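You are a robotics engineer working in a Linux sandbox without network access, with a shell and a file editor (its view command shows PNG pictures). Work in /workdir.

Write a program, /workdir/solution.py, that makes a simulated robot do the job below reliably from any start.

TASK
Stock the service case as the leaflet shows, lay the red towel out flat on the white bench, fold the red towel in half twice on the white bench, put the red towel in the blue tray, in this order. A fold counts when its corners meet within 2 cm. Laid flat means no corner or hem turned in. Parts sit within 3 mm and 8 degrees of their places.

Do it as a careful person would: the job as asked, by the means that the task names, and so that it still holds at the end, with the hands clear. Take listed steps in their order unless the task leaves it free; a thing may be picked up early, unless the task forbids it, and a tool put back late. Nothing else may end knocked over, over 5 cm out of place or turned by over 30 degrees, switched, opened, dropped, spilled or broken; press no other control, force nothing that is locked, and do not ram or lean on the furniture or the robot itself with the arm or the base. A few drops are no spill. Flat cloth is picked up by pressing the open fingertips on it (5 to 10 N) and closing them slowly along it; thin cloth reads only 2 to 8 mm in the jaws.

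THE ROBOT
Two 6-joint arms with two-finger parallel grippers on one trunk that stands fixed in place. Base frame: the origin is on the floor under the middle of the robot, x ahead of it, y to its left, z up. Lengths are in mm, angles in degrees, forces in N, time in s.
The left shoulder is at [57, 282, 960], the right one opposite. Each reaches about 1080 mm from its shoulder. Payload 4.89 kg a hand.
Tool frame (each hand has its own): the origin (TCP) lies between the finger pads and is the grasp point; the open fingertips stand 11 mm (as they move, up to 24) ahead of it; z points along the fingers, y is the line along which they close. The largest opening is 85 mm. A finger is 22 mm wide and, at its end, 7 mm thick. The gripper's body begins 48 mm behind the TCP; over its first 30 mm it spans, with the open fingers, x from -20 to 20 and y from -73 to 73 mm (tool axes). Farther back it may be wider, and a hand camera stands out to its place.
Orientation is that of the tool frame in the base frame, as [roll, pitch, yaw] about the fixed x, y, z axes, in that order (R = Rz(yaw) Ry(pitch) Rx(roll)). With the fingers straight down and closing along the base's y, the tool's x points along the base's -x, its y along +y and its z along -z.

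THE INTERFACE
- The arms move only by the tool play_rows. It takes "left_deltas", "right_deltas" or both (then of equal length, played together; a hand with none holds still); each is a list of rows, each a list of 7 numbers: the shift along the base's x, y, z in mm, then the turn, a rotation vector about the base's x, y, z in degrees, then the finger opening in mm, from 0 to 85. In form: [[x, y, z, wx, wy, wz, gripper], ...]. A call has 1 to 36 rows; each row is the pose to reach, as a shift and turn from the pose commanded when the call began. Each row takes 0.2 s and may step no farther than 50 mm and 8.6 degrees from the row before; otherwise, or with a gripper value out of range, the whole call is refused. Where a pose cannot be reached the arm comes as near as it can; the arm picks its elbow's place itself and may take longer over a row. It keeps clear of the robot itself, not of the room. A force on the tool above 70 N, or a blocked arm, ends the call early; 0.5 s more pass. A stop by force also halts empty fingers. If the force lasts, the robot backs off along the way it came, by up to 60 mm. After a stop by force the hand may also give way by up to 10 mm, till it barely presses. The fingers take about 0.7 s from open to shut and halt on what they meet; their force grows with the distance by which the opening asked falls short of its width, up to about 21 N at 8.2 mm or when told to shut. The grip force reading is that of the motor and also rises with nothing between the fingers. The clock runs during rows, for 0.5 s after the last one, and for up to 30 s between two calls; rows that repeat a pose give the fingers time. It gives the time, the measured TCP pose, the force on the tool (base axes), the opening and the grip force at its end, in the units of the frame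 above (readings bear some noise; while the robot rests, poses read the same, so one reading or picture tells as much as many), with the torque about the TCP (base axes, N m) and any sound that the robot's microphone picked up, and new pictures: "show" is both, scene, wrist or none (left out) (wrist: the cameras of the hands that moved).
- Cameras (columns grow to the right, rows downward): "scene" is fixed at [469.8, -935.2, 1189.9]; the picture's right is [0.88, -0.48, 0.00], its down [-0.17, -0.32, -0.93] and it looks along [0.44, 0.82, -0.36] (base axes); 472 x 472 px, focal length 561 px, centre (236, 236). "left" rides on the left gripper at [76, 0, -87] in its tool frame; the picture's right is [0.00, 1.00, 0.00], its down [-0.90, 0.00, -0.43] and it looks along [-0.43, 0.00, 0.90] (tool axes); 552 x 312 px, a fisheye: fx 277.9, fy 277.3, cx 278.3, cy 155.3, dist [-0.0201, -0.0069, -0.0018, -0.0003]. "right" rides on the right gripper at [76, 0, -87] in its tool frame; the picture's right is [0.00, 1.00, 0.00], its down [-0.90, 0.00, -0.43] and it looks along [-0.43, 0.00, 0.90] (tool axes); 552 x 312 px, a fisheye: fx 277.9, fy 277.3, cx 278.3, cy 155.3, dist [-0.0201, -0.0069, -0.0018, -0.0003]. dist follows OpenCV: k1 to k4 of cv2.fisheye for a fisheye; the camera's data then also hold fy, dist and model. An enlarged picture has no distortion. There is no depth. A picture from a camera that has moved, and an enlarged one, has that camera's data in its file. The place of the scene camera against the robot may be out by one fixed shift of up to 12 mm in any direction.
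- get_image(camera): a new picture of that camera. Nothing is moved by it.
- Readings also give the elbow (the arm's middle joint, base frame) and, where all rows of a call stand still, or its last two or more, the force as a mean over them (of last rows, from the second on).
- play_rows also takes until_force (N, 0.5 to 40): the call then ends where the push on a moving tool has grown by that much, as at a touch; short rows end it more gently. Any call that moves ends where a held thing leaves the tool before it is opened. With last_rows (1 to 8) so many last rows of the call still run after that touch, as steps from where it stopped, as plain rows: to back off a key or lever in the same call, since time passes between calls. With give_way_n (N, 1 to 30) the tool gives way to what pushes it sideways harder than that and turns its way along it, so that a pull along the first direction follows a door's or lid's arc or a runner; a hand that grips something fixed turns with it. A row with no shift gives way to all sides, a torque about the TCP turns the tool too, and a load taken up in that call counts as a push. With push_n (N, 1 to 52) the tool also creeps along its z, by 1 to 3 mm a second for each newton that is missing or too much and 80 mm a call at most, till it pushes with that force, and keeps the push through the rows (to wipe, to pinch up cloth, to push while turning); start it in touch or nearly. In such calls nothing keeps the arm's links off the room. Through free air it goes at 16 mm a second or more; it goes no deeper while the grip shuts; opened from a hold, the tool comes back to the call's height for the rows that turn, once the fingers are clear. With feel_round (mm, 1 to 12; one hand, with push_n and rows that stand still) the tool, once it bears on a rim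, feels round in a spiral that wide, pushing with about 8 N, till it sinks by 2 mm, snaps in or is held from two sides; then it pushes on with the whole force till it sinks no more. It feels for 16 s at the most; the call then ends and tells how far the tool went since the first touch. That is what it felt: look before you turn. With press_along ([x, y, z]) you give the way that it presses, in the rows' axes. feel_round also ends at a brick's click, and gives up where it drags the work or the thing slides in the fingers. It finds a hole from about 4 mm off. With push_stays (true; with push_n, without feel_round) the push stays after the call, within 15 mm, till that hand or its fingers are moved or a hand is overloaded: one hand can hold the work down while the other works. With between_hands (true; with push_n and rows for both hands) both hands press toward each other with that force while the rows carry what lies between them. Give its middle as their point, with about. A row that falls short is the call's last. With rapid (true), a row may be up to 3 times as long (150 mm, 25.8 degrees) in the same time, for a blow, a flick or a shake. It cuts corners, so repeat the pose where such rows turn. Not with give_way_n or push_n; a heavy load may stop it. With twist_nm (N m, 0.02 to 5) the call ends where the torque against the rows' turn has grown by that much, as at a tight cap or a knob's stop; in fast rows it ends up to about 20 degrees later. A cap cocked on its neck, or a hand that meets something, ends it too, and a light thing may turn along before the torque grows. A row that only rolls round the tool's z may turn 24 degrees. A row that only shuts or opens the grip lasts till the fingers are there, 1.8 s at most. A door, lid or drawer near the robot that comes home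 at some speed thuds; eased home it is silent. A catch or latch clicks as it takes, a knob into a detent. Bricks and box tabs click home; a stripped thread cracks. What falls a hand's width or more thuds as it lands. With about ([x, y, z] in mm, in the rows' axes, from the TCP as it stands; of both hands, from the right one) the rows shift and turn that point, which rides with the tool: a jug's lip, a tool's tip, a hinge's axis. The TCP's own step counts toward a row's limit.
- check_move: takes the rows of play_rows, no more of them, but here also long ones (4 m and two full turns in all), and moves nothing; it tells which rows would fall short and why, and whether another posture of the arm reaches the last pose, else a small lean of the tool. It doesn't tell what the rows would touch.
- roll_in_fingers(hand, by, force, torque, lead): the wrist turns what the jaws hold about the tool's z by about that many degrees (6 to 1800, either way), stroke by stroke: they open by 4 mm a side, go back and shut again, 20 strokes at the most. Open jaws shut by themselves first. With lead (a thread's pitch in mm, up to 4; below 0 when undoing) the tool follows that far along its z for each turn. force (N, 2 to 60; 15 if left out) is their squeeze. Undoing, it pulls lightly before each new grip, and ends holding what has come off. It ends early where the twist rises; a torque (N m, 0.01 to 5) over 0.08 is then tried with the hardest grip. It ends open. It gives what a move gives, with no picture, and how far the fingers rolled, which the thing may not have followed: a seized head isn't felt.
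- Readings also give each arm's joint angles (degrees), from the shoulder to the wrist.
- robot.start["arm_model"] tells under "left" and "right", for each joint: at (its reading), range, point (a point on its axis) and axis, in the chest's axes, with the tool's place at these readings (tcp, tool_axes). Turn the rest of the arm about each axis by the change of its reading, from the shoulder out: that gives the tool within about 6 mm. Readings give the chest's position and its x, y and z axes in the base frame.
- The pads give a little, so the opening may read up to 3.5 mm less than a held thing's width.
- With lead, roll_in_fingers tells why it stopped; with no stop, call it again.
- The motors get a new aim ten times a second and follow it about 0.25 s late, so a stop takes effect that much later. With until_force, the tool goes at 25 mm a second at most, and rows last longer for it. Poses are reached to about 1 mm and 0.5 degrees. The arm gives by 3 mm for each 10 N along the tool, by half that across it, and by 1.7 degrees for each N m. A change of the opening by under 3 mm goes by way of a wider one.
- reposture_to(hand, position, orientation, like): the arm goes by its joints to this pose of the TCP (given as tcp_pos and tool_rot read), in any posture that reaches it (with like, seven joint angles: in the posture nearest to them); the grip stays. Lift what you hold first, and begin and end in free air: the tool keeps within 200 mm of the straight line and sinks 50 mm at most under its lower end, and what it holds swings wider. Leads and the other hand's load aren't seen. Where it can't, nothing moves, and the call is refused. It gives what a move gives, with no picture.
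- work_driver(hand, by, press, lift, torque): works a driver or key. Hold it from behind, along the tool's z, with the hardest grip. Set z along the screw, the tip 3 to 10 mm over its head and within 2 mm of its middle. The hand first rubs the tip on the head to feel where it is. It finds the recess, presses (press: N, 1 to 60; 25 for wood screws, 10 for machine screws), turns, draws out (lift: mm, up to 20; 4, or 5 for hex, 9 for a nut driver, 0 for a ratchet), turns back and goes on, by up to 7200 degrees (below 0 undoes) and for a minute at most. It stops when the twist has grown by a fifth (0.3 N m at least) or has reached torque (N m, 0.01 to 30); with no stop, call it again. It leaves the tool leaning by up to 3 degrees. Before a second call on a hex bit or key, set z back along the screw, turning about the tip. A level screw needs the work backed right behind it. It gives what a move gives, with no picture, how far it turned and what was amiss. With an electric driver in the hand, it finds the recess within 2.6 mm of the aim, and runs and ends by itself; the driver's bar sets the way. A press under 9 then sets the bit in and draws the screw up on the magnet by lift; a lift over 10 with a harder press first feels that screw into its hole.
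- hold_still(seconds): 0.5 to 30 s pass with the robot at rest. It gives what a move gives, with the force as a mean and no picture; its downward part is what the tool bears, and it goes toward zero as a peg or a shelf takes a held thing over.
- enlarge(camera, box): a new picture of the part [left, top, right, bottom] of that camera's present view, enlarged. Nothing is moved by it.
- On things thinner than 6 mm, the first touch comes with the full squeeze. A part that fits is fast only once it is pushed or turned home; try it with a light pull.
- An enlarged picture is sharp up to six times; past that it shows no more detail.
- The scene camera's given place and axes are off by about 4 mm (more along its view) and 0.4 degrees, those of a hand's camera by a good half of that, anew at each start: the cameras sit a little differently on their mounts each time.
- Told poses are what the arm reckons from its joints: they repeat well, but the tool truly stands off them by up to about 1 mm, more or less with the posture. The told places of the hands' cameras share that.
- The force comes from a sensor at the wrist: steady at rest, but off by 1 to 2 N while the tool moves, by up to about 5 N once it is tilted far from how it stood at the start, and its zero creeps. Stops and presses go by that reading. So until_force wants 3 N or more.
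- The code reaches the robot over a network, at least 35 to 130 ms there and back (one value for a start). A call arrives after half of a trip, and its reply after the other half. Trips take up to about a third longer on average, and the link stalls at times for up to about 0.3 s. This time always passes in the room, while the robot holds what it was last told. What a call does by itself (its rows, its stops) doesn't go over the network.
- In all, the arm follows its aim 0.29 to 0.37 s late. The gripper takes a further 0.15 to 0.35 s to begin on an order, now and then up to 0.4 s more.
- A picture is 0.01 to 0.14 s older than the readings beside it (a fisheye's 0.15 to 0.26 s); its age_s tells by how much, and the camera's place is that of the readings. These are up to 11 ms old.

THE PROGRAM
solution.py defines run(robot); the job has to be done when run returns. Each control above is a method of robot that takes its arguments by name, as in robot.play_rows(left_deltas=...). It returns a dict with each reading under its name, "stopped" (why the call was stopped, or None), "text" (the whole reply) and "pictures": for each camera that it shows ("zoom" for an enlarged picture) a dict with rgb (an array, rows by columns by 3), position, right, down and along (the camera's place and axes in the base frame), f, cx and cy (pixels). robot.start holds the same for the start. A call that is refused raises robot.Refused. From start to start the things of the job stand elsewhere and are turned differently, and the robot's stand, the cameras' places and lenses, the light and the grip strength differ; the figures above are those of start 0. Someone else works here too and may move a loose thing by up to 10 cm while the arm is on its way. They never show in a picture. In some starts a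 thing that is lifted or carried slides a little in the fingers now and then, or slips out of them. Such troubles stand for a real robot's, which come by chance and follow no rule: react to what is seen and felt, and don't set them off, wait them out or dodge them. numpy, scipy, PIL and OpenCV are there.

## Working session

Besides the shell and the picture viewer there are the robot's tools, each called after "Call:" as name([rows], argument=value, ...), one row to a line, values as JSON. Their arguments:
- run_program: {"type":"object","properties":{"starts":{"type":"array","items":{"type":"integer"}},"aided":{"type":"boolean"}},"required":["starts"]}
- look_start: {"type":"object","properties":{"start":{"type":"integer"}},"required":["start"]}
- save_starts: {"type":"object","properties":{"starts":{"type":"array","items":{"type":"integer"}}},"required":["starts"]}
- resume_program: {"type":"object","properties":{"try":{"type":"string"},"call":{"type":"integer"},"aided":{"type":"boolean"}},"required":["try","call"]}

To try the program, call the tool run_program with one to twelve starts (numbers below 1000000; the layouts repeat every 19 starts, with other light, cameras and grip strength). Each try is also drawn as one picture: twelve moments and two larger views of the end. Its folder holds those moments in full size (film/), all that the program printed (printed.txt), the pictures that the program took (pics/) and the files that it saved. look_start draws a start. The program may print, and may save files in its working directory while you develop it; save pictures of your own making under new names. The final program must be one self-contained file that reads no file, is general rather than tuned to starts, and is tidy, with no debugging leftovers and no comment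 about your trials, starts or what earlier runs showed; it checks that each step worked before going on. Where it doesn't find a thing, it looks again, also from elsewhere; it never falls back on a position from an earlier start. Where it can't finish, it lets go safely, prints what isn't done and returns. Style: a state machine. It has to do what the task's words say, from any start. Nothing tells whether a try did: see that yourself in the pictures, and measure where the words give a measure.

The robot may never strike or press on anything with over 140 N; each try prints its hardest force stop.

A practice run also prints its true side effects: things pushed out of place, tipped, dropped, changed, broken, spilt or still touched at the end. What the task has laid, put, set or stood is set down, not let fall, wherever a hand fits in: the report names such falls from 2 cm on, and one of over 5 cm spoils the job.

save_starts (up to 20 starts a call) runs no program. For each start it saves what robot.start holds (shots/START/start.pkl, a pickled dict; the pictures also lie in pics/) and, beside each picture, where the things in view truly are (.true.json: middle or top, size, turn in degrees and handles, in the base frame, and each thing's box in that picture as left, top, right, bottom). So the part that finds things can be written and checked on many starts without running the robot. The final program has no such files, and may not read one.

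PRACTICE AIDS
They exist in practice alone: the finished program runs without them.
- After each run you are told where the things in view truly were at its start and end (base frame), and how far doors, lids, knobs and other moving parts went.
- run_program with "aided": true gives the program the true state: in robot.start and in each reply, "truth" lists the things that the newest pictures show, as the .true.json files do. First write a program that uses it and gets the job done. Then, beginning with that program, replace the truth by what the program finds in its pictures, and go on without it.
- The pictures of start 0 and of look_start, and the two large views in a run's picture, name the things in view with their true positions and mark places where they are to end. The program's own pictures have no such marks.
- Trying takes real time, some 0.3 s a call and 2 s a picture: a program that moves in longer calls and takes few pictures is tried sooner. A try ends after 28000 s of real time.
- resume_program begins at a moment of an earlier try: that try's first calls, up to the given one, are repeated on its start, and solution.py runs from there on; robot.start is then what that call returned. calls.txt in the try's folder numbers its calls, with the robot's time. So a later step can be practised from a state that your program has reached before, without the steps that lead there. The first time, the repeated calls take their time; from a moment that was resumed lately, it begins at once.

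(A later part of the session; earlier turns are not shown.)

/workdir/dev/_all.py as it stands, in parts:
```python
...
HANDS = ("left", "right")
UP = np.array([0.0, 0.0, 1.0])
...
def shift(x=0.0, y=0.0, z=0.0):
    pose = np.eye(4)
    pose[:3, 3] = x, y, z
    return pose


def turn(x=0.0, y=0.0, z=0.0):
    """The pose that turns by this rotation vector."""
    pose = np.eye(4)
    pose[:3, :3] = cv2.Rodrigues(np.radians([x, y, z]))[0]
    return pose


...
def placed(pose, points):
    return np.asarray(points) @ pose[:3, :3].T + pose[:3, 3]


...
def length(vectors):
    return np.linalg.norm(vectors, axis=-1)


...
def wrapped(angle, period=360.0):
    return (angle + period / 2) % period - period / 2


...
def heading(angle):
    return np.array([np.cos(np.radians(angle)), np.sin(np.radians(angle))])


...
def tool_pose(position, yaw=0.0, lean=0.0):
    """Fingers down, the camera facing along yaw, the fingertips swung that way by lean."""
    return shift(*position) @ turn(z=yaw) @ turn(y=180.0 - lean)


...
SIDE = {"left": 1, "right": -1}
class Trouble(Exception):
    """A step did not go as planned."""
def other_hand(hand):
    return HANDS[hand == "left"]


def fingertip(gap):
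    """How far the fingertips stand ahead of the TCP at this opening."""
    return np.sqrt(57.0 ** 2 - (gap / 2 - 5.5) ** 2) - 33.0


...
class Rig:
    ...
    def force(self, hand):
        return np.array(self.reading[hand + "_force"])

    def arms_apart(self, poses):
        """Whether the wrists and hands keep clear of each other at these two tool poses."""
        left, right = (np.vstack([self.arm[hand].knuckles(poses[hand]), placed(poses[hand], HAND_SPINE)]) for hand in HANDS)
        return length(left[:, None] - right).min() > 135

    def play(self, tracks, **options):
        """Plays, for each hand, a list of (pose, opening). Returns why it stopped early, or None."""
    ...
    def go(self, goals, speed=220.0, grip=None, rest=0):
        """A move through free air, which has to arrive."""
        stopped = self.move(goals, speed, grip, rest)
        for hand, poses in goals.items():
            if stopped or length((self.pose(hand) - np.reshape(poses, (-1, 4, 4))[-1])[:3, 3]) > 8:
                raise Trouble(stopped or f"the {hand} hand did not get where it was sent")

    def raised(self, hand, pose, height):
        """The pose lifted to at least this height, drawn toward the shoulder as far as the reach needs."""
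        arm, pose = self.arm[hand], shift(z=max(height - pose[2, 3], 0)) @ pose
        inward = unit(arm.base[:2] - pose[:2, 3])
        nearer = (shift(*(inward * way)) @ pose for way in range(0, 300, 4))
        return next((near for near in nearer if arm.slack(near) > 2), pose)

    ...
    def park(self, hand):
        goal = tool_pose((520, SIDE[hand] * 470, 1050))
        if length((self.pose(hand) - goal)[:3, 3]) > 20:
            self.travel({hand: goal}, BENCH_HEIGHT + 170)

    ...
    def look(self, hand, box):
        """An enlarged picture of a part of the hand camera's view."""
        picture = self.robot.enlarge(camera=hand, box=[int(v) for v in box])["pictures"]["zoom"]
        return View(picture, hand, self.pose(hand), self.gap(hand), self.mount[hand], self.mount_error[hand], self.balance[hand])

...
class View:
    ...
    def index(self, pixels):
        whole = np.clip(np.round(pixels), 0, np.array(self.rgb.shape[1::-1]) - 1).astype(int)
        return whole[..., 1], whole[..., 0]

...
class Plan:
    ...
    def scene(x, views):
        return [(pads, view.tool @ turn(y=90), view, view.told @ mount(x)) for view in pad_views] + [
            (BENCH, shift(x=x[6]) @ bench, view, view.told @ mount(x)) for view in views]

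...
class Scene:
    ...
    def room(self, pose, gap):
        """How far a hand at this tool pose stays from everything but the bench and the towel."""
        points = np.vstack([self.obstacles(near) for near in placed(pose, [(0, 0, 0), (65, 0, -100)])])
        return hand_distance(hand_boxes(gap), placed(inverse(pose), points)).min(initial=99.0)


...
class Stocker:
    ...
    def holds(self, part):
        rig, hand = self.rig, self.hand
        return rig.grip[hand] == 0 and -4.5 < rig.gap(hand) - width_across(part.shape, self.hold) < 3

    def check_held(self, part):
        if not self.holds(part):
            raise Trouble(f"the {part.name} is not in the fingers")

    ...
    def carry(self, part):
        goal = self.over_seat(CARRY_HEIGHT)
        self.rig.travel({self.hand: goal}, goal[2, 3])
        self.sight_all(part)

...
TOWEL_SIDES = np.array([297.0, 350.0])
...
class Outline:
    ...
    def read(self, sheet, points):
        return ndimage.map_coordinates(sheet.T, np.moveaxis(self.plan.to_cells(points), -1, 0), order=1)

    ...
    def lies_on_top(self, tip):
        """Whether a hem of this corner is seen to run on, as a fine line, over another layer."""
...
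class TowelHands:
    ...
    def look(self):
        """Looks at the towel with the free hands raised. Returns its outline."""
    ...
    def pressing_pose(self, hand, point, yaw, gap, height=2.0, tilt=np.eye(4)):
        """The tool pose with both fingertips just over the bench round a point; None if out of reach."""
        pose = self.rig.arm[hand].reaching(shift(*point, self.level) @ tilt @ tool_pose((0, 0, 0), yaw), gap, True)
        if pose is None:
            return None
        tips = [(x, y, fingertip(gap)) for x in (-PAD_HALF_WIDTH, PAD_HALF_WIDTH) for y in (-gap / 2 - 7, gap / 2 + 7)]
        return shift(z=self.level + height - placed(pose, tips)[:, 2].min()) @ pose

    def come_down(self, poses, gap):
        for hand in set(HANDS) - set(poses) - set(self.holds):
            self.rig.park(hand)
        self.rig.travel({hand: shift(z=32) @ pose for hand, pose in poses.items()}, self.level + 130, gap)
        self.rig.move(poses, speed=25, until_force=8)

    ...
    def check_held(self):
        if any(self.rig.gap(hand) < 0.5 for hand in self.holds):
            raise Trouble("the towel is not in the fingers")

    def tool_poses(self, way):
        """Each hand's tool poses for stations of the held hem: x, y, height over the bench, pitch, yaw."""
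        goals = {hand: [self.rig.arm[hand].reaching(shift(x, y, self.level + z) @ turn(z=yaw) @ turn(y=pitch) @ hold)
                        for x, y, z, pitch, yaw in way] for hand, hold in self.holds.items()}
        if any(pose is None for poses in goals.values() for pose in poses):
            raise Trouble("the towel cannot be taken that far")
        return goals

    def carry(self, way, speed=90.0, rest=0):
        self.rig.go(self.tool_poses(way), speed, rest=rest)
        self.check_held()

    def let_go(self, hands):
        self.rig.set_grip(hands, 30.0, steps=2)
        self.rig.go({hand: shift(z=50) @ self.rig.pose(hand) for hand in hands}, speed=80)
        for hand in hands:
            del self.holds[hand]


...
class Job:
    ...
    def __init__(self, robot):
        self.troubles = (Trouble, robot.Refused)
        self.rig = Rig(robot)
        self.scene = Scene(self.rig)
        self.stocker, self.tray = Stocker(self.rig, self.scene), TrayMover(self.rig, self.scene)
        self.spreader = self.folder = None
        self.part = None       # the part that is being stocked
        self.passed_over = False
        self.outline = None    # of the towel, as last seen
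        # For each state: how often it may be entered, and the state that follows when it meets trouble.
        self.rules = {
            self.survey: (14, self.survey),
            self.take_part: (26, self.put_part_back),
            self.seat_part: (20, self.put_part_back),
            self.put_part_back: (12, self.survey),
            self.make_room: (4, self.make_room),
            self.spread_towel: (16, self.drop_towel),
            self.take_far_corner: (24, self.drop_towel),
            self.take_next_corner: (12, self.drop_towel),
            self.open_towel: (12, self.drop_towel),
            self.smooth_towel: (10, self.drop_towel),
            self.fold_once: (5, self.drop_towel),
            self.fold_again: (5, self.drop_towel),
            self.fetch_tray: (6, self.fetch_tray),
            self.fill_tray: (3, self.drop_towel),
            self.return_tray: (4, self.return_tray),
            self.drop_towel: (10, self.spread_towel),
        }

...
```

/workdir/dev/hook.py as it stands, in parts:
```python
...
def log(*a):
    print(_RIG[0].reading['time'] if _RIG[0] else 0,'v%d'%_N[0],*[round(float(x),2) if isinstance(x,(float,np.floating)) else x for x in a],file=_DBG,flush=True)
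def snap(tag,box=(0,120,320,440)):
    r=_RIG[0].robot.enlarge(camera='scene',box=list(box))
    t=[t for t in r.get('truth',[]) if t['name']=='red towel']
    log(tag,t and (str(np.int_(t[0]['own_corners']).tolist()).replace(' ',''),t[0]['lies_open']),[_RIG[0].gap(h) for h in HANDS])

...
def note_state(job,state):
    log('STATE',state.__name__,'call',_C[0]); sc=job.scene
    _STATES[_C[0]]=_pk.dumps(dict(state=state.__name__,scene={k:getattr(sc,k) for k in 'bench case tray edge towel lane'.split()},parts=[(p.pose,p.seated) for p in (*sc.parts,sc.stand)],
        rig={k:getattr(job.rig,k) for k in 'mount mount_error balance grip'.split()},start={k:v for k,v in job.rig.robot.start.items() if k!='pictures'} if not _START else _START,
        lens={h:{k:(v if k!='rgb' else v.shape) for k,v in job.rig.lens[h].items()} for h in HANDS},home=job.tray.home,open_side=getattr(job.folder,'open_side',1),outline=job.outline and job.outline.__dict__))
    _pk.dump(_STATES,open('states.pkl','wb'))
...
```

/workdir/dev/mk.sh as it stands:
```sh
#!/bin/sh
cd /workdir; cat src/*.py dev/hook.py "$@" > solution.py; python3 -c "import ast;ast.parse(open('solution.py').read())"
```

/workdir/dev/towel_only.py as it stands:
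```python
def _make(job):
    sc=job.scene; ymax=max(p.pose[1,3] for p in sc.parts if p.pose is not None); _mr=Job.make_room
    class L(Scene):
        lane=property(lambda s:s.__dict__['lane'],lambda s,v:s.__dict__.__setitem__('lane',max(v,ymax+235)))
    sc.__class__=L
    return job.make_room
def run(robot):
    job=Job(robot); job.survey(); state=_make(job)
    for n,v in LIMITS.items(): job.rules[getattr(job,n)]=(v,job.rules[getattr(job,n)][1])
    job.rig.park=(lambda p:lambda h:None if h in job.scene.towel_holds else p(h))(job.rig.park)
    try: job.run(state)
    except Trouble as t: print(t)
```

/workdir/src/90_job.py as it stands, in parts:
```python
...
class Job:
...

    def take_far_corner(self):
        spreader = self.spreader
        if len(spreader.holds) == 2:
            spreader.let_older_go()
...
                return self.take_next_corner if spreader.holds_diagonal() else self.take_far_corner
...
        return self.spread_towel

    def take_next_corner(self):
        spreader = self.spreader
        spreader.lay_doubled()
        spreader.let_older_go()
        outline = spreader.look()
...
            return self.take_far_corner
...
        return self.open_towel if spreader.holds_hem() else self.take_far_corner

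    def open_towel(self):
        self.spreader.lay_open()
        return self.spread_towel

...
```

```bash
cd /workdir && grep -n "lies_on_top\|runs" src/*.py | cut -c1-120; cat > src/82_spreading.py <<'E'
# ---------------------------------------------------------------- spreading the towel

PINCH_GAP = 36.0
PINCH_ALONG, PINCH_ASIDE = 22.0, 9.0    # from a corner to the middle of its pinch: along one hem, and in from it
STRETCH_HEIGHT = 350.0
DIAGONAL_HOLD, HEM_HOLD = 100.0, 155.0    # bearing from the left hand's corner into the cloth; mirrored for the right


class Spreader(TowelHands):
    """Moves that lay the towel out flat. They take it by pinching up its corners, one hand after the other."""

    def __init__(self, rig, scene):
        super().__init__(rig, scene)
        self.span = None    # between the fingertips when the towel is just taut
        self.drop = None    # how far the towel hangs down from the hand that took it last
        self.twists = {}    # each hand's yaw, counted from the bearing of its corner into the cloth
        self.tip_ranks = itertools.cycle((0, 1, 0, 2))
        self.trailing_holds = itertools.cycle((100, 105, 150, 65))

    def plan_pinch(self, hand, tip, hem):
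        """How to pinch a corner along its left (1) or right (-1) hem, the way that cloth folds best.

        Returns the hand, its pose, its twist and the direction from the outer finger to the inner one; else None.
        """
        along, aside = tip.inward + 45 * hem, tip.inward - 45 * hem
        middle = tip.point + PINCH_ALONG * heading(along) + PINCH_ASIDE * heading(aside)
        for sense in (SIDE[hand], -SIDE[hand]):
            pose = self.pressing_pose(hand, middle, along + 90 * sense, PINCH_GAP, tilt=turn(*-heading(along + 90)))
            if pose is not None and middle[0] > self.edge + 10 and self.scene.room(pose, PINCH_GAP) > 3 and all(
                    self.rig.arms_apart({hand: pose, other: self.rig.pose(other)}) for other in self.holds):
                return hand, pose, 45 * hem + 90 * sense, heading(along)
        return None

    def plan_pinches(self, hands, tips):
        """The best pinch for each tip that can be reached: where it can, along the hem that lies free farther."""
        pinches = []
        for tip in tips:
            ways = sorted(itertools.product(hands, (1, -1)), key=lambda way: (
                -SIDE[way[0]] * (tip.point[1] + 100), -tip.runs[way[1]] - 8 * way[1] * SIDE[way[0]]))
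            pinches += itertools.islice(filter(None, (self.plan_pinch(hand, tip, hem) for hand, hem in ways)), 1)
        return pinches

    def pinch(self, hand, pose, twist, along):
        """Presses on the cloth and closes the outer finger toward the inner one."""
        rig = self.rig
        self.come_down({hand: pose}, PINCH_GAP)
        gaps = [PINCH_GAP] * 3 + [*np.linspace(PINCH_GAP, 0, 10), 0, 0]
        self.holds[hand], self.twists[hand] = tool_pose((0, 0, 0)), twist
        rig.play({hand: [(shift(*(along * (PINCH_GAP - gap) / 2)) @ rig.pose(hand), gap) for gap in gaps]}, push_n=6)
        rig.go({hand: shift(z=8) @ rig.pose(hand)}, speed=40)
        log("twist", hand, twist); snap("pinched")
        self.check_held()

    def take_any_tip(self, outline):
        """Pinches a tip of the lying towel, not always the same one."""
        pinches = self.plan_pinches(HANDS, sorted(outline.tips(), key=lambda tip: -tip.quality))
        if not pinches:
            raise Trouble("the towel shows no tip to take")
        self.drop = length(TOWEL_SIDES) - 85
        self.pinch(*pinches[next(self.tip_ranks) % len(pinches)])

    def take_corner(self, outline, tips, direction):
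        """Pinches, with the free hand, the tip that best juts out in this direction. Tells whether there was one."""
        outward = heading(direction)
        tips = [tip for tip in tips if tip.point @ outward > (outline.points @ outward).max() - 60]
        log("free", [(np.int_(t.point), int(t.inward), round(float(t.quality), 2), [int(r) for r in t.runs.values()]) for t in outline.tips() if t.point @ outward > (outline.points @ outward).max() - 60], len(tips))
        tips.sort(key=lambda tip: -tip.point @ outward - 80 * tip.quality)
        pinches = self.plan_pinches([other_hand(*self.holds)], tips)
        if pinches:
            self.pinch(*pinches[0])
            self.drop = length(TOWEL_SIDES) - 38
        else:
            held = self.rig.pose(*self.holds)[:3, 3]
            self.drop = np.clip(length(outline.points - held[:2]).max() + 0.7 * (held[2] - self.level), 260, 420)
        return bool(pinches)

    def let_older_go(self):
        self.let_go(list(self.holds)[:1])

    def set_holds(self, inward, span=0.0):
        """Sets how the held corners are turned and how far apart they are."""
        for hand in self.holds:
            yaw = np.clip(wrapped(self.twists[hand] - SIDE[hand] * inward), -120, 120)
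            self.holds[hand] = tool_pose((0, SIDE[hand] * span / 2, 0), yaw)

    def draw_out(self):
        """Lets the towel hang from one hand and trails its lowest corner onto the bench. Returns where that points."""
        (hand,) = self.holds
        rig, side, lane = self.rig, SIDE[hand], self.scene.lane
        first = min(lane + 90 - side * 190, 290)
        way = [(self.edge + 120 + np.clip((y - lane) / 5, -55, 15), y, z, 0, 0) for y, z in (
            (first, 455), (first, self.drop + 15), (first + side * 290, self.drop - 95),
            (first + side * (self.drop + 45), 150))]
        self.set_holds(next(self.trailing_holds))
        rig.park(other_hand(hand))
        rig.go({hand: rig.raised(hand, rig.pose(hand), self.level + 340)}, speed=150)
        self.carry(way[:1], speed=130, rest=2)
        snap("hang")
        self.carry(way[1:], speed=100)
        self.scene.towel = np.array([self.edge + 120, first + side * 280])
        return -90 * side

    def stretch(self, inward):
        """Lifts the towel and moves the hands apart until it begins to pull."""
        def pull_at(span):
            self.set_holds(inward, span)
            self.carry([(self.edge + 110, self.scene.lane, STRETCH_HEIGHT, 0, 0)], speed=120, rest=2)
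            return (rig.force("right") - rig.force("left"))[1] / 2

        rig = self.rig
        left, right = (placed(rig.pose(hand), fingertip(0) * UP) for hand in HANDS)
        span = max(length(left - right) - 40, 175)
        rig.go({hand: rig.raised(hand, rig.pose(hand), self.level + 170) for hand in HANDS}, speed=120)
        slack_pull = pull_at(span)
        while span < length(TOWEL_SIDES) - 62:
            span += 10
            pull = pull_at(span) - slack_pull
            log("pull", span, pull)
            if pull > 1.0:
                break
        snap("stretched")
        self.span = span - 5

    def holds_diagonal(self):
        return self.span > length(TOWEL_SIDES) - 92

    def holds_hem(self):
        return TOWEL_SIDES.min() - 100 < self.span < TOWEL_SIDES.max() - 20

    def lay_doubled(self):
        """Lays the towel down as it hangs from its diagonal, its free corners pointing away."""
        self.set_holds(DIAGONAL_HOLD, self.span)
        way = (340, 260), (340, 205), (130, 105), (45, 15), (40, 4)
        self.carry([(self.edge + x, self.scene.lane, z, 0, 0) for x, z in way], speed=90)
        self.scene.towel = np.array([self.edge + 170, self.scene.lane])

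    def lay_open(self):
        """Draws the hanging towel up over the bench's edge, which smooths it, and lays the held hem down."""
        depth = TOWEL_SIDES[int(self.span + 58 < TOWEL_SIDES.mean())]
        end, lane = self.edge + TOWEL_SIDES.max() - 10, self.scene.lane
        for inward in (HEM_HOLD, HEM_HOLD + 20):
            self.set_holds(inward, self.span)
            if all(self.scene.room(poses[0], PINCH_GAP) > 12 for poses in self.tool_poses([(end, lane, 0, 0, 0)]).values()):
                break
        self.carry([(self.edge - 40, lane, STRETCH_HEIGHT, 0, 0)], speed=100, rest=2)
        self.carry([(self.edge - 30, lane, depth - 130, 0, 0)], speed=100, rest=2)
        self.carry([(self.edge + 150, lane, 0.34 * depth, 0, 0), (end - 20, lane, 22, 0, 0), (end, lane, 12, 0, 0)], speed=80)
        self.let_go(HANDS)

    def set_down(self):
        """Lowers whatever the hands hold of the towel onto the free part of the bench and lets go."""
        rig = self.rig
        tips = {hand: rig.pose(hand) @ shift(z=fingertip(0)) for hand in self.holds}
        middle = np.mean([pose[:3, 3] for pose in tips.values()], 0)
        self.holds.update({hand: shift(*-middle) @ pose for hand, pose in tips.items()})
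        lowest = min(hold[2, 3] for hold in self.holds.values())
        self.scene.towel = np.array([self.edge + 170, self.scene.lane + 30])
        self.carry([(*middle[:2], max(middle[2] - self.level, 200), 0, 0), (*self.scene.towel, 300, 0, 0),
                    (*self.scene.towel, 40 - lowest, 0, 0)])
        self.let_go(list(self.holds))


E
python3 - <<'E'
p='/workdir/src/90_job.py'; s=open(p).read()
a=s.index("    def take_far_corner"); b=s.index("    def open_towel")
s=s[:a]+'''    def take_far_corner(self):
        spreader = self.spreader
        if len(spreader.holds) == 2:
            spreader.let_older_go()
        for least_quality in (0.5, 0.3, 0.1):
            direction, outline = spreader.draw_out(), spreader.look()
            if spreader.take_corner(outline, [tip for tip in outline.tips() if tip.quality > least_quality], direction):
                spreader.stretch(DIAGONAL_HOLD)
                return self.take_next_corner if spreader.holds_diagonal() else self.take_far_corner
        spreader.set_down()
        return self.spread_towel

    def take_next_corner(self):
        spreader = self.spreader
        spreader.lay_doubled()
        spreader.let_older_go()
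        outline = spreader.look()
        if not spreader.take_corner(outline, [tip for tip in outline.tips() if tip.quality > 0.35 and outline.lies_on_top(tip)], 0):
            return self.take_far_corner
        spreader.stretch(HEM_HOLD)
        return self.open_towel if spreader.holds_hem() else self.take_far_corner

'''+s[b:]
s=s.replace("        self.passed_over = False\n","")
open(p,'w').write(s)
E
echo "LIMITS=dict(fold_once=0,take_far_corner=6,spread_towel=4)" > /tmp/lim.py; dev/mk.sh dev/towel_only.py /tmp/lim.py; nproc
```

```text
src/70_outline.py:13:    runs: dict       # how far its left (1) and right (-1) hem run straight
src/70_outline.py:42:        middles, directions, runs, crooked = [], [], {}, 0.0
src/70_outline.py:50:            runs[-sense] = span[1] + np.cumprod(np.abs((onward - middles[-1]) @ axes[1]) < 5).sum()
src/70_outline.py:56:        return Tip(self.points[index], bearing(directions[0]) + angle / 2, blunt, 1 / (1 + faults @
src/70_outline.py:64:    def lies_on_top(self, tip):
src/70_outline.py:70:            if len(line) > 15 and tip.runs[hem] < 100:
2
```

Call:
run_program(starts=[2,3,7,10,11,12,14,15], aided=true)

```text
start 2: the program crashed; ended at 107 s after 71 calls; force stops 0; side effects: shop towel is still touched; picture: runs/042_start2/film.png
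truly, at the start (base frame, mm): service case middle [938.0, -344.0, 756.0], turned -61.0 degrees; belt carton middle [722.0, -295.0, 775.0], turned -151.0 degrees; rod oil bottle middle [694.0, -157.0, 778.0], turned 46.0 degrees; swab tube middle [752.0, -240.0, 781.0], turned -96.0 degrees; spare feed motor middle [642.0, -364.0, 769.0], turned 174.0 degrees; grease pot middle [786.0, -523.0, 758.0], turned 148.0 degrees; fuse carton middle [645.0, -311.0, 760.0], turned -91.0 degrees; flanged idler middle [692.0, -407.0, 749.0], turned 58.0 degrees; idler spring middle [771.0, -437.0, 761.0], turned -177.0 degrees; small tape roll middle [674.0, -537.0, 749.0], turned 51.0 degrees; red towel middle [735.0, 224.0, 761.0], its own corners [[712.0, 249.0, 742.0], [665.0, 132.0, 741.0], [698.0, 138.0, 771.0], [831.0, 353.0, 743.0]], 27% lying open; white bench top [945.0, -50.0, 740.0], turned -90.0 degrees; blue tray top [995.0, 208.0, 744.0], turned -73.0 degrees; spring stand middle [655.0, -475.0, 749.0], turned 0.0 degrees
truly, at the end (base frame, mm): service case middle [938.0, -344.0, 756.0], turned -61.0 degrees; belt carton middle [722.0, -295.0, 775.0], turned -151.0 degrees; rod oil bottle middle [694.0, -157.0, 778.0], turned 46.0 degrees; swab tube middle [752.0, -240.0, 781.0], turned -96.0 degrees; spare feed motor middle [642.0, -364.0, 769.0], turned 174.0 degrees; grease pot middle [786.0, -523.0, 758.0], turned 148.0 degrees; fuse carton middle [645.0, -311.0, 760.0], turned -91.0 degrees; flanged idler middle [692.0, -407.0, 749.0], turned 58.0 degrees; idler spring middle [771.0, -437.0, 761.0], turned -177.0 degrees; small tape roll middle [674.0, -537.0, 749.0], turned 51.0 degrees; red towel middle [735.0, 221.0, 757.0], its own corners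 [[712.0, 249.0, 741.0], [665.0, 132.0, 741.0], [696.0, 140.0, 750.0], [827.0, 355.0, 743.0]], 30% lying open; white bench top [945.0, -50.0, 740.0], turned -90.0 degrees; blue tray top [1102.0, 206.0, 744.0], turned -90.0 degrees; spring stand middle [655.0, -475.0, 749.0], turned 0.0 degrees; blue tray middle [1102.0, 206.0, 755.0], turned -90.0 degrees
spread_towel: the towel is not in the fingers
Traceback (most recent call last):
  File "solution.py", line 2116, in run
    try: job.run(state)
         ~~~~~~~^^^^^^^
  File "solution.py", line 1868, in run
    note_state(self, state)
    ~~~~~~~~~~^^^^^^^^^^^^^
  File "solution.py", line 2092, in note_state
    _STATES[_C[0]]=_pk.dumps(dict(state=state.__name__,scene={k:getattr(sc,k) for k in 'bench case tray edge towel lane'.split()},parts=[(p.pose,p.seated) for p in (*sc.parts,sc.stand)],
                   ~~~~~~~~~^^^^^^^^^^^^^^^^^^^^^^^^^^^^^^^^^^^^^^^^^^^^^^^^^^^^^^^^^^^^^^^^^^^^^^^^^^^^^^^^^^^^^^^^^^^^^^^^^^^^^^^^^^^^^^^^^^^^^^^^^^^^^^^^^^^^^^^^^^^^^^^^^^^^^^^^^^^^^^
_pickle.PicklingError: Can't pickle <class '<run_path>.Plan'>: import of module '<run_path>' failed

start 3: the program crashed; ended at 103 s after 69 calls; force stops 0; side effects: shop towel is still touched; picture: runs/042_start3/film.png
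truly, at the start (base frame, mm): service case middle [913.0, -366.0, 756.0], turned -88.0 degrees; belt carton middle [662.0, -255.0, 775.0], turned -160.0 degrees; rod oil bottle middle [759.0, -505.0, 778.0], turned -152.0 degrees; swab tube middle [774.0, -167.0, 781.0], turned -131.0 degrees; spare feed motor middle [687.0, -145.0, 769.0], turned 1.0 degrees; grease pot middle [765.0, -386.0, 758.0], turned -159.0 degrees; fuse carton middle [858.0, -544.0, 760.0], turned -18.0 degrees; flanged idler middle [640.0, -134.0, 749.0], turned 87.0 degrees; idler spring middle [771.0, -453.0, 761.0], turned -4.0 degrees; small tape roll middle [689.0, -341.0, 749.0], turned -131.0 degrees; red towel middle [745.0, 343.0, 759.0], its own corners [[707.0, 375.0, 741.0], [697.0, 231.0, 741.0], [747.0, 250.0, 771.0], [821.0, 461.0, 741.0]], 30% lying open; white bench top [945.0, -50.0, 740.0], turned -90.0 degrees; blue tray top [1066.0, 171.0, 744.0], turned -103.0 degrees; spring stand middle [655.0, -475.0, 749.0], turned 0.0 degrees
truly, at the end (base frame, mm): service case middle [913.0, -366.0, 756.0], turned -88.0 degrees; belt carton middle [662.0, -255.0, 775.0], turned -160.0 degrees; rod oil bottle middle [759.0, -505.0, 778.0], turned -152.0 degrees; swab tube middle [774.0, -167.0, 781.0], turned -131.0 degrees; spare feed motor middle [687.0, -145.0, 769.0], turned 1.0 degrees; grease pot middle [765.0, -386.0, 758.0], turned -159.0 degrees; fuse carton middle [858.0, -544.0, 760.0], turned -18.0 degrees; flanged idler middle [640.0, -134.0, 749.0], turned 87.0 degrees; idler spring middle [771.0, -453.0, 761.0], turned -4.0 degrees; small tape roll middle [689.0, -341.0, 749.0], turned -131.0 degrees; red towel middle [745.0, 342.0, 757.0], its own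 corners [[706.0, 375.0, 741.0], [706.0, 259.0, 741.0], [749.0, 249.0, 769.0], [820.0, 462.0, 741.0]], 28% lying open; white bench top [945.0, -50.0, 740.0], turned -90.0 degrees; blue tray top [1098.0, 169.0, 744.0], turned -90.0 degrees; spring stand middle [655.0, -475.0, 749.0], turned 0.0 degrees; blue tray middle [1098.0, 169.0, 755.0], turned -90.0 degrees
Traceback (most recent call last):
  File "solution.py", line 2116, in run
    try: job.run(state)
         ~~~~~~~^^^^^^^
  File "solution.py", line 1868, in run
    note_state(self, state)
    ~~~~~~~~~~^^^^^^^^^^^^^
  File "solution.py", line 2092, in note_state
    _STATES[_C[0]]=_pk.dumps(dict(state=state.__name__,scene={k:getattr(sc,k) for k in 'bench case tray edge towel lane'.split()},parts=[(p.pose,p.seated) for p in (*sc.parts,sc.stand)],
                   ~~~~~~~~~^^^^^^^^^^^^^^^^^^^^^^^^^^^^^^^^^^^^^^^^^^^^^^^^^^^^^^^^^^^^^^^^^^^^^^^^^^^^^^^^^^^^^^^^^^^^^^^^^^^^^^^^^^^^^^^^^^^^^^^^^^^^^^^^^^^^^^^^^^^^^^^^^^^^^^^^^^^^^^
_pickle.PicklingError: Can't pickle <class '<run_path>.Plan'>: import of module '<run_path>' failed

start 7: the program crashed; ended at 109 s after 70 calls; force stops 0; side effects: shop towel is still touched; picture: runs/042_start7/film.png
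truly, at the start (base frame, mm): service case middle [930.0, -302.0, 756.0], turned -99.0 degrees; belt carton middle [731.0, -192.0, 775.0], turned 175.0 degrees; rod oil bottle middle [655.0, -300.0, 778.0], turned 163.0 degrees; swab tube middle [795.0, -215.0, 781.0], turned -74.0 degrees; spare feed motor middle [741.0, -379.0, 769.0], turned -127.0 degrees; grease pot middle [745.0, -135.0, 758.0], turned 97.0 degrees; fuse carton middle [746.0, -451.0, 760.0], turned -68.0 degrees; flanged idler middle [770.0, -509.0, 749.0], turned 178.0 degrees; idler spring middle [674.0, -376.0, 761.0], turned 69.0 degrees; small tape roll middle [888.0, -495.0, 749.0], turned -76.0 degrees; red towel middle [752.0, 257.0, 760.0], its own corners [[727.0, 271.0, 741.0], [724.0, 138.0, 741.0], [754.0, 185.0, 769.0], [822.0, 366.0, 741.0]], 25% lying open; white bench top [945.0, -50.0, 740.0], turned -90.0 degrees; blue tray top [1008.0, 332.0, 744.0], turned -112.0 degrees; spring stand middle [655.0, -475.0, 749.0], turned 0.0 degrees
truly, at the end (base frame, mm): service case middle [930.0, -302.0, 756.0], turned -99.0 degrees; belt carton middle [731.0, -192.0, 775.0], turned 175.0 degrees; rod oil bottle middle [655.0, -300.0, 778.0], turned 163.0 degrees; swab tube middle [795.0, -215.0, 781.0], turned -74.0 degrees; spare feed motor middle [741.0, -379.0, 769.0], turned -127.0 degrees; grease pot middle [745.0, -135.0, 758.0], turned 97.0 degrees; fuse carton middle [746.0, -451.0, 760.0], turned -68.0 degrees; flanged idler middle [770.0, -509.0, 749.0], turned 178.0 degrees; idler spring middle [674.0, -376.0, 761.0], turned 69.0 degrees; small tape roll middle [888.0, -495.0, 749.0], turned -76.0 degrees; red towel middle [749.0, 258.0, 758.0], its own corners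 [[712.0, 284.0, 741.0], [727.0, 165.0, 741.0], [752.0, 188.0, 774.0], [822.0, 366.0, 741.0]], 24% lying open; white bench top [945.0, -50.0, 740.0], turned -90.0 degrees; blue tray top [1101.0, 335.0, 744.0], turned -90.0 degrees; spring stand middle [655.0, -475.0, 749.0], turned 0.0 degrees; blue tray middle [1101.0, 335.0, 755.0], turned -90.0 degrees
Traceback (most recent call last):
  File "solution.py", line 2116, in run
    try: job.run(state)
         ~~~~~~~^^^^^^^
  File "solution.py", line 1868, in run
    note_state(self, state)
    ~~~~~~~~~~^^^^^^^^^^^^^
  File "solution.py", line 2092, in note_state
    _STATES[_C[0]]=_pk.dumps(dict(state=state.__name__,scene={k:getattr(sc,k) for k in 'bench case tray edge towel lane'.split()},parts=[(p.pose,p.seated) for p in (*sc.parts,sc.stand)],
                   ~~~~~~~~~^^^^^^^^^^^^^^^^^^^^^^^^^^^^^^^^^^^^^^^^^^^^^^^^^^^^^^^^^^^^^^^^^^^^^^^^^^^^^^^^^^^^^^^^^^^^^^^^^^^^^^^^^^^^^^^^^^^^^^^^^^^^^^^^^^^^^^^^^^^^^^^^^^^^^^^^^^^^^^
_pickle.PicklingError: Can't pickle <class '<run_path>.Plan'>: import of module '<run_path>' failed

start 10: the program crashed; ended at 111 s after 69 calls; force stops 0; side effects: shop towel is still touched; picture: runs/042_start10/film.png
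truly, at the start (base frame, mm): service case middle [878.0, -457.0, 756.0], turned -15.0 degrees; belt carton middle [663.0, -156.0, 775.0], turned -17.0 degrees; rod oil bottle middle [748.0, -247.0, 778.0], turned 64.0 degrees; swab tube middle [804.0, -201.0, 781.0], turned -86.0 degrees; spare feed motor middle [643.0, -261.0, 769.0], turned -118.0 degrees; grease pot middle [762.0, -144.0, 758.0], turned -87.0 degrees; fuse carton middle [934.0, -203.0, 760.0], turned 6.0 degrees; flanged idler middle [892.0, -121.0, 749.0], turned 37.0 degrees; idler spring middle [687.0, -416.0, 761.0], turned 125.0 degrees; small tape roll middle [672.0, -343.0, 749.0], turned -76.0 degrees; red towel middle [755.0, 332.0, 760.0], its own corners [[727.0, 345.0, 741.0], [709.0, 214.0, 741.0], [752.0, 252.0, 777.0], [826.0, 439.0, 741.0]], 30% lying open; white bench top [945.0, -50.0, 740.0], turned -90.0 degrees; blue tray top [1102.0, 252.0, 744.0], turned -58.0 degrees; spring stand middle [655.0, -475.0, 749.0], turned 0.0 degrees
truly, at the end (base frame, mm): service case middle [878.0, -457.0, 756.0], turned -15.0 degrees; belt carton middle [663.0, -156.0, 775.0], turned -17.0 degrees; rod oil bottle middle [748.0, -247.0, 778.0], turned 64.0 degrees; swab tube middle [804.0, -201.0, 781.0], turned -86.0 degrees; spare feed motor middle [643.0, -261.0, 769.0], turned -118.0 degrees; grease pot middle [762.0, -144.0, 758.0], turned -87.0 degrees; fuse carton middle [934.0, -203.0, 760.0], turned 6.0 degrees; flanged idler middle [892.0, -121.0, 749.0], turned 37.0 degrees; idler spring middle [687.0, -416.0, 761.0], turned 125.0 degrees; small tape roll middle [672.0, -343.0, 749.0], turned -76.0 degrees; red towel middle [755.0, 333.0, 760.0], its own corners [[727.0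, 345.0, 741.0], [709.0, 243.0, 741.0], [752.0, 253.0, 779.0], [826.0, 439.0, 741.0]], 28% lying open; white bench top [945.0, -50.0, 740.0], turned -90.0 degrees; blue tray top [1101.0, 249.0, 744.0], turned -90.0 degrees; spring stand middle [655.0, -475.0, 749.0], turned 0.0 degrees; blue tray middle [1101.0, 249.0, 755.0], turned -90.0 degrees
Traceback (most recent call last):
  File "solution.py", line 2116, in run
    try: job.run(state)
         ~~~~~~~^^^^^^^
  File "solution.py", line 1868, in run
    note_state(self, state)
    ~~~~~~~~~~^^^^^^^^^^^^^
  File "solution.py", line 2092, in note_state
    _STATES[_C[0]]=_pk.dumps(dict(state=state.__name__,scene={k:getattr(sc,k) for k in 'bench case tray edge towel lane'.split()},parts=[(p.pose,p.seated) for p in (*sc.parts,sc.stand)],
                   ~~~~~~~~~^^^^^^^^^^^^^^^^^^^^^^^^^^^^^^^^^^^^^^^^^^^^^^^^^^^^^^^^^^^^^^^^^^^^^^^^^^^^^^^^^^^^^^^^^^^^^^^^^^^^^^^^^^^^^^^^^^^^^^^^^^^^^^^^^^^^^^^^^^^^^^^^^^^^^^^^^^^^^^
_pickle.PicklingError: Can't pickle <class '<run_path>.Plan'>: import of module '<run_path>' failed

start 11: the program crashed; ended at 106 s after 69 calls; force stops 0; side effects: shop towel is still touched; picture: runs/042_start11/film.png
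truly, at the start (base frame, mm): service case middle [928.0, -350.0, 756.0], turned -67.0 degrees; belt carton middle [689.0, -427.0, 775.0], turned -10.0 degrees; rod oil bottle middle [862.0, -645.0, 778.0], turned -120.0 degrees; swab tube middle [783.0, -355.0, 781.0], turned -78.0 degrees; spare feed motor middle [690.0, -362.0, 769.0], turned 6.0 degrees; grease pot middle [675.0, -258.0, 758.0], turned -176.0 degrees; fuse carton middle [963.0, -558.0, 760.0], turned 84.0 degrees; flanged idler middle [829.0, -556.0, 749.0], turned -10.0 degrees; idler spring middle [727.0, -179.0, 761.0], turned -46.0 degrees; small tape roll middle [753.0, -543.0, 749.0], turned 121.0 degrees; red towel middle [722.0, 265.0, 760.0], its own corners [[701.0, 274.0, 741.0], [651.0, 168.0, 742.0], [713.0, 186.0, 763.0], [831.0, 377.0, 741.0]], 28% lying open; white bench top [945.0, -100.0, 740.0], turned -90.0 degrees; blue tray top [973.0, 114.0, 744.0], turned -101.0 degrees; spring stand middle [655.0, -525.0, 749.0], turned 0.0 degrees
truly, at the end (base frame, mm): service case middle [928.0, -350.0, 756.0], turned -67.0 degrees; belt carton middle [689.0, -427.0, 775.0], turned -10.0 degrees; rod oil bottle middle [862.0, -645.0, 778.0], turned -120.0 degrees; swab tube middle [783.0, -355.0, 781.0], turned -78.0 degrees; spare feed motor middle [690.0, -362.0, 769.0], turned 6.0 degrees; grease pot middle [675.0, -258.0, 758.0], turned -176.0 degrees; fuse carton middle [963.0, -558.0, 760.0], turned 84.0 degrees; flanged idler middle [829.0, -556.0, 749.0], turned -10.0 degrees; idler spring middle [727.0, -179.0, 761.0], turned -46.0 degrees; small tape roll middle [753.0, -543.0, 749.0], turned 121.0 degrees; red towel middle [723.0, 264.0, 760.0], its own corners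 [[701.0, 275.0, 741.0], [651.0, 168.0, 742.0], [712.0, 186.0, 763.0], [840.0, 350.0, 741.0]], 26% lying open; white bench top [945.0, -100.0, 740.0], turned -90.0 degrees; blue tray top [1102.0, 145.0, 744.0], turned -90.0 degrees; blue tray middle [1102.0, 145.0, 755.0], turned -90.0 degrees; spring stand middle [655.0, -525.0, 749.0], turned 0.0 degrees
Traceback (most recent call last):
  File "solution.py", line 2116, in run
    try: job.run(state)
         ~~~~~~~^^^^^^^
  File "solution.py", line 1868, in run
    note_state(self, state)
    ~~~~~~~~~~^^^^^^^^^^^^^
  File "solution.py", line 2092, in note_state
    _STATES[_C[0]]=_pk.dumps(dict(state=state.__name__,scene={k:getattr(sc,k) for k in 'bench case tray edge towel lane'.split()},parts=[(p.pose,p.seated) for p in (*sc.parts,sc.stand)],
                   ~~~~~~~~~^^^^^^^^^^^^^^^^^^^^^^^^^^^^^^^^^^^^^^^^^^^^^^^^^^^^^^^^^^^^^^^^^^^^^^^^^^^^^^^^^^^^^^^^^^^^^^^^^^^^^^^^^^^^^^^^^^^^^^^^^^^^^^^^^^^^^^^^^^^^^^^^^^^^^^^^^^^^^^
_pickle.PicklingError: Can't pickle <class '<run_path>.Plan'>: import of module '<run_path>' failed

start 12: the program crashed; ended at 102 s after 69 calls; force stops 0; side effects: shop towel is still touched; picture: runs/042_start12/film.png
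truly, at the start (base frame, mm): service case middle [957.0, -478.0, 756.0], turned -85.0 degrees; belt carton middle [924.0, -320.0, 775.0], turned -69.0 degrees; rod oil bottle middle [809.0, -532.0, 778.0], turned -21.0 degrees; swab tube middle [815.0, -240.0, 781.0], turned -80.0 degrees; spare feed motor middle [919.0, -624.0, 769.0], turned 142.0 degrees; grease pot middle [800.0, -446.0, 758.0], turned 163.0 degrees; fuse carton middle [796.0, -189.0, 760.0], turned 20.0 degrees; flanged idler middle [653.0, -220.0, 749.0], turned 30.0 degrees; idler spring middle [645.0, -370.0, 761.0], turned 107.0 degrees; small tape roll middle [709.0, -404.0, 749.0], turned -169.0 degrees; red towel middle [746.0, 271.0, 759.0], its own corners [[718.0, 309.0, 742.0], [683.0, 166.0, 741.0], [751.0, 178.0, 763.0], [823.0, 382.0, 741.0]], 28% lying open; blue tray top [1062.0, 197.0, 744.0], turned -109.0 degrees; spring stand middle [655.0, -525.0, 749.0], turned 0.0 degrees
truly, at the end (base frame, mm): service case middle [957.0, -478.0, 756.0], turned -85.0 degrees; belt carton middle [924.0, -320.0, 775.0], turned -69.0 degrees; rod oil bottle middle [809.0, -532.0, 778.0], turned -21.0 degrees; swab tube middle [815.0, -240.0, 781.0], turned -80.0 degrees; spare feed motor middle [919.0, -624.0, 769.0], turned 142.0 degrees; grease pot middle [800.0, -446.0, 758.0], turned 163.0 degrees; fuse carton middle [796.0, -189.0, 760.0], turned 20.0 degrees; flanged idler middle [653.0, -220.0, 749.0], turned 30.0 degrees; idler spring middle [645.0, -370.0, 761.0], turned 107.0 degrees; small tape roll middle [709.0, -404.0, 749.0], turned -169.0 degrees; red towel middle [743.0, 272.0, 757.0], its own corners [[707.0, 312.0, 741.0], [709.0, 179.0, 741.0], [753.0, 179.0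, 760.0], [823.0, 382.0, 741.0]], 27% lying open; white bench top [945.0, -100.0, 740.0], turned -90.0 degrees; blue tray top [1102.0, 197.0, 744.0], turned -90.0 degrees; spring stand middle [655.0, -525.0, 749.0], turned 0.0 degrees; blue tray middle [1102.0, 197.0, 755.0], turned -90.0 degrees
Traceback (most recent call last):
  File "solution.py", line 2116, in run
    try: job.run(state)
         ~~~~~~~^^^^^^^
  File "solution.py", line 1868, in run
    note_state(self, state)
    ~~~~~~~~~~^^^^^^^^^^^^^
  File "solution.py", line 2092, in note_state
    _STATES[_C[0]]=_pk.dumps(dict(state=state.__name__,scene={k:getattr(sc,k) for k in 'bench case tray edge towel lane'.split()},parts=[(p.pose,p.seated) for p in (*sc.parts,sc.stand)],
                   ~~~~~~~~~^^^^^^^^^^^^^^^^^^^^^^^^^^^^^^^^^^^^^^^^^^^^^^^^^^^^^^^^^^^^^^^^^^^^^^^^^^^^^^^^^^^^^^^^^^^^^^^^^^^^^^^^^^^^^^^^^^^^^^^^^^^^^^^^^^^^^^^^^^^^^^^^^^^^^^^^^^^^^^
_pickle.PicklingError: Can't pickle <class '<run_path>.Plan'>: import of module '<run_path>' failed

start 14: the program crashed; ended at 111 s after 70 calls; force stops 0; side effects: shop towel is still touched; picture: runs/042_start14/film.png
truly, at the start (base frame, mm): service case middle [929.0, -284.0, 756.0], turned -91.0 degrees; belt carton middle [803.0, -151.0, 775.0], turned -15.0 degrees; rod oil bottle middle [789.0, -206.0, 778.0], turned 101.0 degrees; swab tube middle [737.0, -308.0, 781.0], turned -105.0 degrees; spare feed motor middle [702.0, -564.0, 769.0], turned 155.0 degrees; grease pot middle [875.0, -438.0, 758.0], turned -4.0 degrees; fuse carton middle [676.0, -395.0, 760.0], turned 117.0 degrees; flanged idler middle [676.0, -248.0, 749.0], turned -27.0 degrees; idler spring middle [782.0, -299.0, 761.0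], turned -39.0 degrees; small tape roll middle [934.0, -508.0, 749.0], turned 74.0 degrees; red towel middle [739.0, 311.0, 759.0], its own corners [[713.0, 345.0, 741.0], [654.0, 223.0, 742.0], [705.0, 237.0, 770.0], [871.0, 393.0, 743.0]], 29% lying open; white bench top [945.0, -50.0, 740.0], turned -90.0 degrees; blue tray top [1068.0, 282.0, 744.0], turned -109.0 degrees; spring stand middle [655.0, -475.0, 749.0], turned 0.0 degrees
truly, at the end (base frame, mm): service case middle [929.0, -284.0, 756.0], turned -91.0 degrees; belt carton middle [803.0, -151.0, 775.0], turned -15.0 degrees; rod oil bottle middle [789.0, -206.0, 778.0], turned 101.0 degrees; swab tube middle [737.0, -308.0, 781.0], turned -105.0 degrees; spare feed motor middle [702.0, -564.0, 769.0], turned 155.0 degrees; grease pot middle [875.0, -438.0, 758.0], turned -4.0 degrees; fuse carton middle [676.0, -395.0, 760.0], turned 117.0 degrees; flanged idler middle [676.0, -248.0, 749.0], turned -27.0 degrees; idler spring middle [782.0, -299.0, 761.0], turned -39.0 degrees; small tape roll middle [934.0, -508.0, 749.0], turned 74.0 degrees; red towel middle [739.0, 312.0, 759.0], its own corners [[711.0, 344.0, 741.0], [662.0, 249.0, 741.0], [705.0, 238.0, 774.0], [870.0, 395.0, 743.0]], 28% lying open; white bench top [945.0, -50.0, 740.0], turned -90.0 degrees; blue tray top [1102.0, 281.0, 744.0], turned -90.0 degrees; spring stand middle [655.0, -475.0, 749.0], turned 0.0 degrees; blue tray middle [1102.0, 281.0, 755.0], turned -90.0 degrees
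Traceback (most recent call last):
  File "solution.py", line 2116, in run
    try: job.run(state)
         ~~~~~~~^^^^^^^
  File "solution.py", line 1868, in run
    note_state(self, state)
    ~~~~~~~~~~^^^^^^^^^^^^^
  File "solution.py", line 2092, in note_state
    _STATES[_C[0]]=_pk.dumps(dict(state=state.__name__,scene={k:getattr(sc,k) for k in 'bench case tray edge towel lane'.split()},parts=[(p.pose,p.seated) for p in (*sc.parts,sc.stand)],
                   ~~~~~~~~~^^^^^^^^^^^^^^^^^^^^^^^^^^^^^^^^^^^^^^^^^^^^^^^^^^^^^^^^^^^^^^^^^^^^^^^^^^^^^^^^^^^^^^^^^^^^^^^^^^^^^^^^^^^^^^^^^^^^^^^^^^^^^^^^^^^^^^^^^^^^^^^^^^^^^^^^^^^^^^
_pickle.PicklingError: Can't pickle <class '<run_path>.Plan'>: import of module '<run_path>' failed

start 15: the program crashed; ended at 109 s after 69 calls; force stops 0; side effects: shop towel is still touched; picture: runs/042_start15/film.png
truly, at the start (base frame, mm): service case middle [936.0, -394.0, 756.0], turned -74.0 degrees; belt carton middle [713.0, -537.0, 775.0], turned -42.0 degrees; rod oil bottle middle [884.0, -598.0, 778.0], turned -21.0 degrees; swab tube middle [675.0, -182.0, 781.0], turned -125.0 degrees; spare feed motor middle [706.0, -409.0, 769.0], turned 94.0 degrees; grease pot middle [865.0, -114.0, 758.0], turned 122.0 degrees; fuse carton middle [774.0, -367.0, 760.0], turned 157.0 degrees; flanged idler middle [643.0, -251.0, 749.0], turned 111.0 degrees; idler spring middle [786.0, -463.0, 761.0], turned 88.0 degrees; small tape roll middle [782.0, -235.0, 749.0], turned 49.0 degrees; red towel middle [740.0, 305.0, 761.0], its own corners [[712.0, 347.0, 742.0], [677.0, 198.0, 742.0], [728.0, 224.0, 777.0], [815.0, 407.0, 741.0]], 29% lying open; white bench top [945.0, -50.0, 740.0], turned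 -90.0 degrees; blue tray top [1011.0, 193.0, 744.0], turned -83.0 degrees; spring stand middle [655.0, -475.0, 749.0], turned 0.0 degrees
truly, at the end (base frame, mm): service case middle [936.0, -394.0, 756.0], turned -74.0 degrees; belt carton middle [713.0, -537.0, 775.0], turned -42.0 degrees; rod oil bottle middle [884.0, -598.0, 778.0], turned -21.0 degrees; swab tube middle [675.0, -182.0, 781.0], turned -125.0 degrees; spare feed motor middle [706.0, -409.0, 769.0], turned 94.0 degrees; grease pot middle [865.0, -114.0, 758.0], turned 122.0 degrees; fuse carton middle [774.0, -367.0, 760.0], turned 157.0 degrees; flanged idler middle [643.0, -251.0, 749.0], turned 111.0 degrees; idler spring middle [786.0, -463.0, 761.0], turned 88.0 degrees; small tape roll middle [782.0, -235.0, 749.0], turned 49.0 degrees; red towel middle [741.0, 304.0, 761.0], its own corners [[713.0, 347.0, 742.0], [677.0, 198.0, 742.0], [728.0, 224.0, 777.0], [823.0, 384.0, 741.0]], 27% lying open; white bench top [945.0, -50.0, 740.0], turned -90.0 degrees; blue tray top [1102.0, 193.0, 744.0], turned -90.0 degrees; spring stand middle [655.0, -475.0, 749.0], turned 0.0 degrees; blue tray middle [1102.0, 193.0, 755.0], turned -90.0 degrees
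Traceback (most recent call last):
  File "solution.py", line 2116, in run
    try: job.run(state)
         ~~~~~~~^^^^^^^
  File "solution.py", line 1868, in run
    note_state(self, state)
    ~~~~~~~~~~^^^^^^^^^^^^^
  File "solution.py", line 2092, in note_state
    _STATES[_C[0]]=_pk.dumps(dict(state=state.__name__,scene={k:getattr(sc,k) for k in 'bench case tray edge towel lane'.split()},parts=[(p.pose,p.seated) for p in (*sc.parts,sc.stand)],
                   ~~~~~~~~~^^^^^^^^^^^^^^^^^^^^^^^^^^^^^^^^^^^^^^^^^^^^^^^^^^^^^^^^^^^^^^^^^^^^^^^^^^^^^^^^^^^^^^^^^^^^^^^^^^^^^^^^^^^^^^^^^^^^^^^^^^^^^^^^^^^^^^^^^^^^^^^^^^^^^^^^^^^^^^
_pickle.PicklingError: Can't pickle <class '<run_path>.Plan'>: import of module '<run_path>' failed
```

```bash
cd /workdir && python3 - <<'E'
p='dev/hook.py'; s=open(p).read()
s=s.replace("outline=job.outline and job.outline.__dict__)","outline=job.outline and {k:v for k,v in job.outline.__dict__.items() if k not in('plan','shade','depth')})")
open(p,'w').write(s)
open('dev/tail.py','w').write('''
_run=run
def run(robot):
    try: _run(robot)
    except Exception as e:
        import traceback
        print('CRASH',repr(e)[:200],[(f.name,f.lineno) for f in traceback.extract_tb(e.__traceback__)][-5:])
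''')
E
sed -i 's|"\$@" > solution.py|"$@" dev/tail.py > solution.py|' dev/mk.sh; dev/mk.sh dev/towel_only.py /tmp/lim.py; tail -8 solution.py; python3 -m pyflakes solution.py 2>&1 | head -5
```

```text
LIMITS=dict(fold_once=0,take_far_corner=6,spread_towel=4)

_run=run
def run(robot):
    try: _run(robot)
    except Exception as e:
        import traceback
        print('CRASH',repr(e)[:200],[(f.name,f.lineno) for f in traceback.extract_tb(e.__traceback__)][-5:])
python3.13: No module named pyflakes
```

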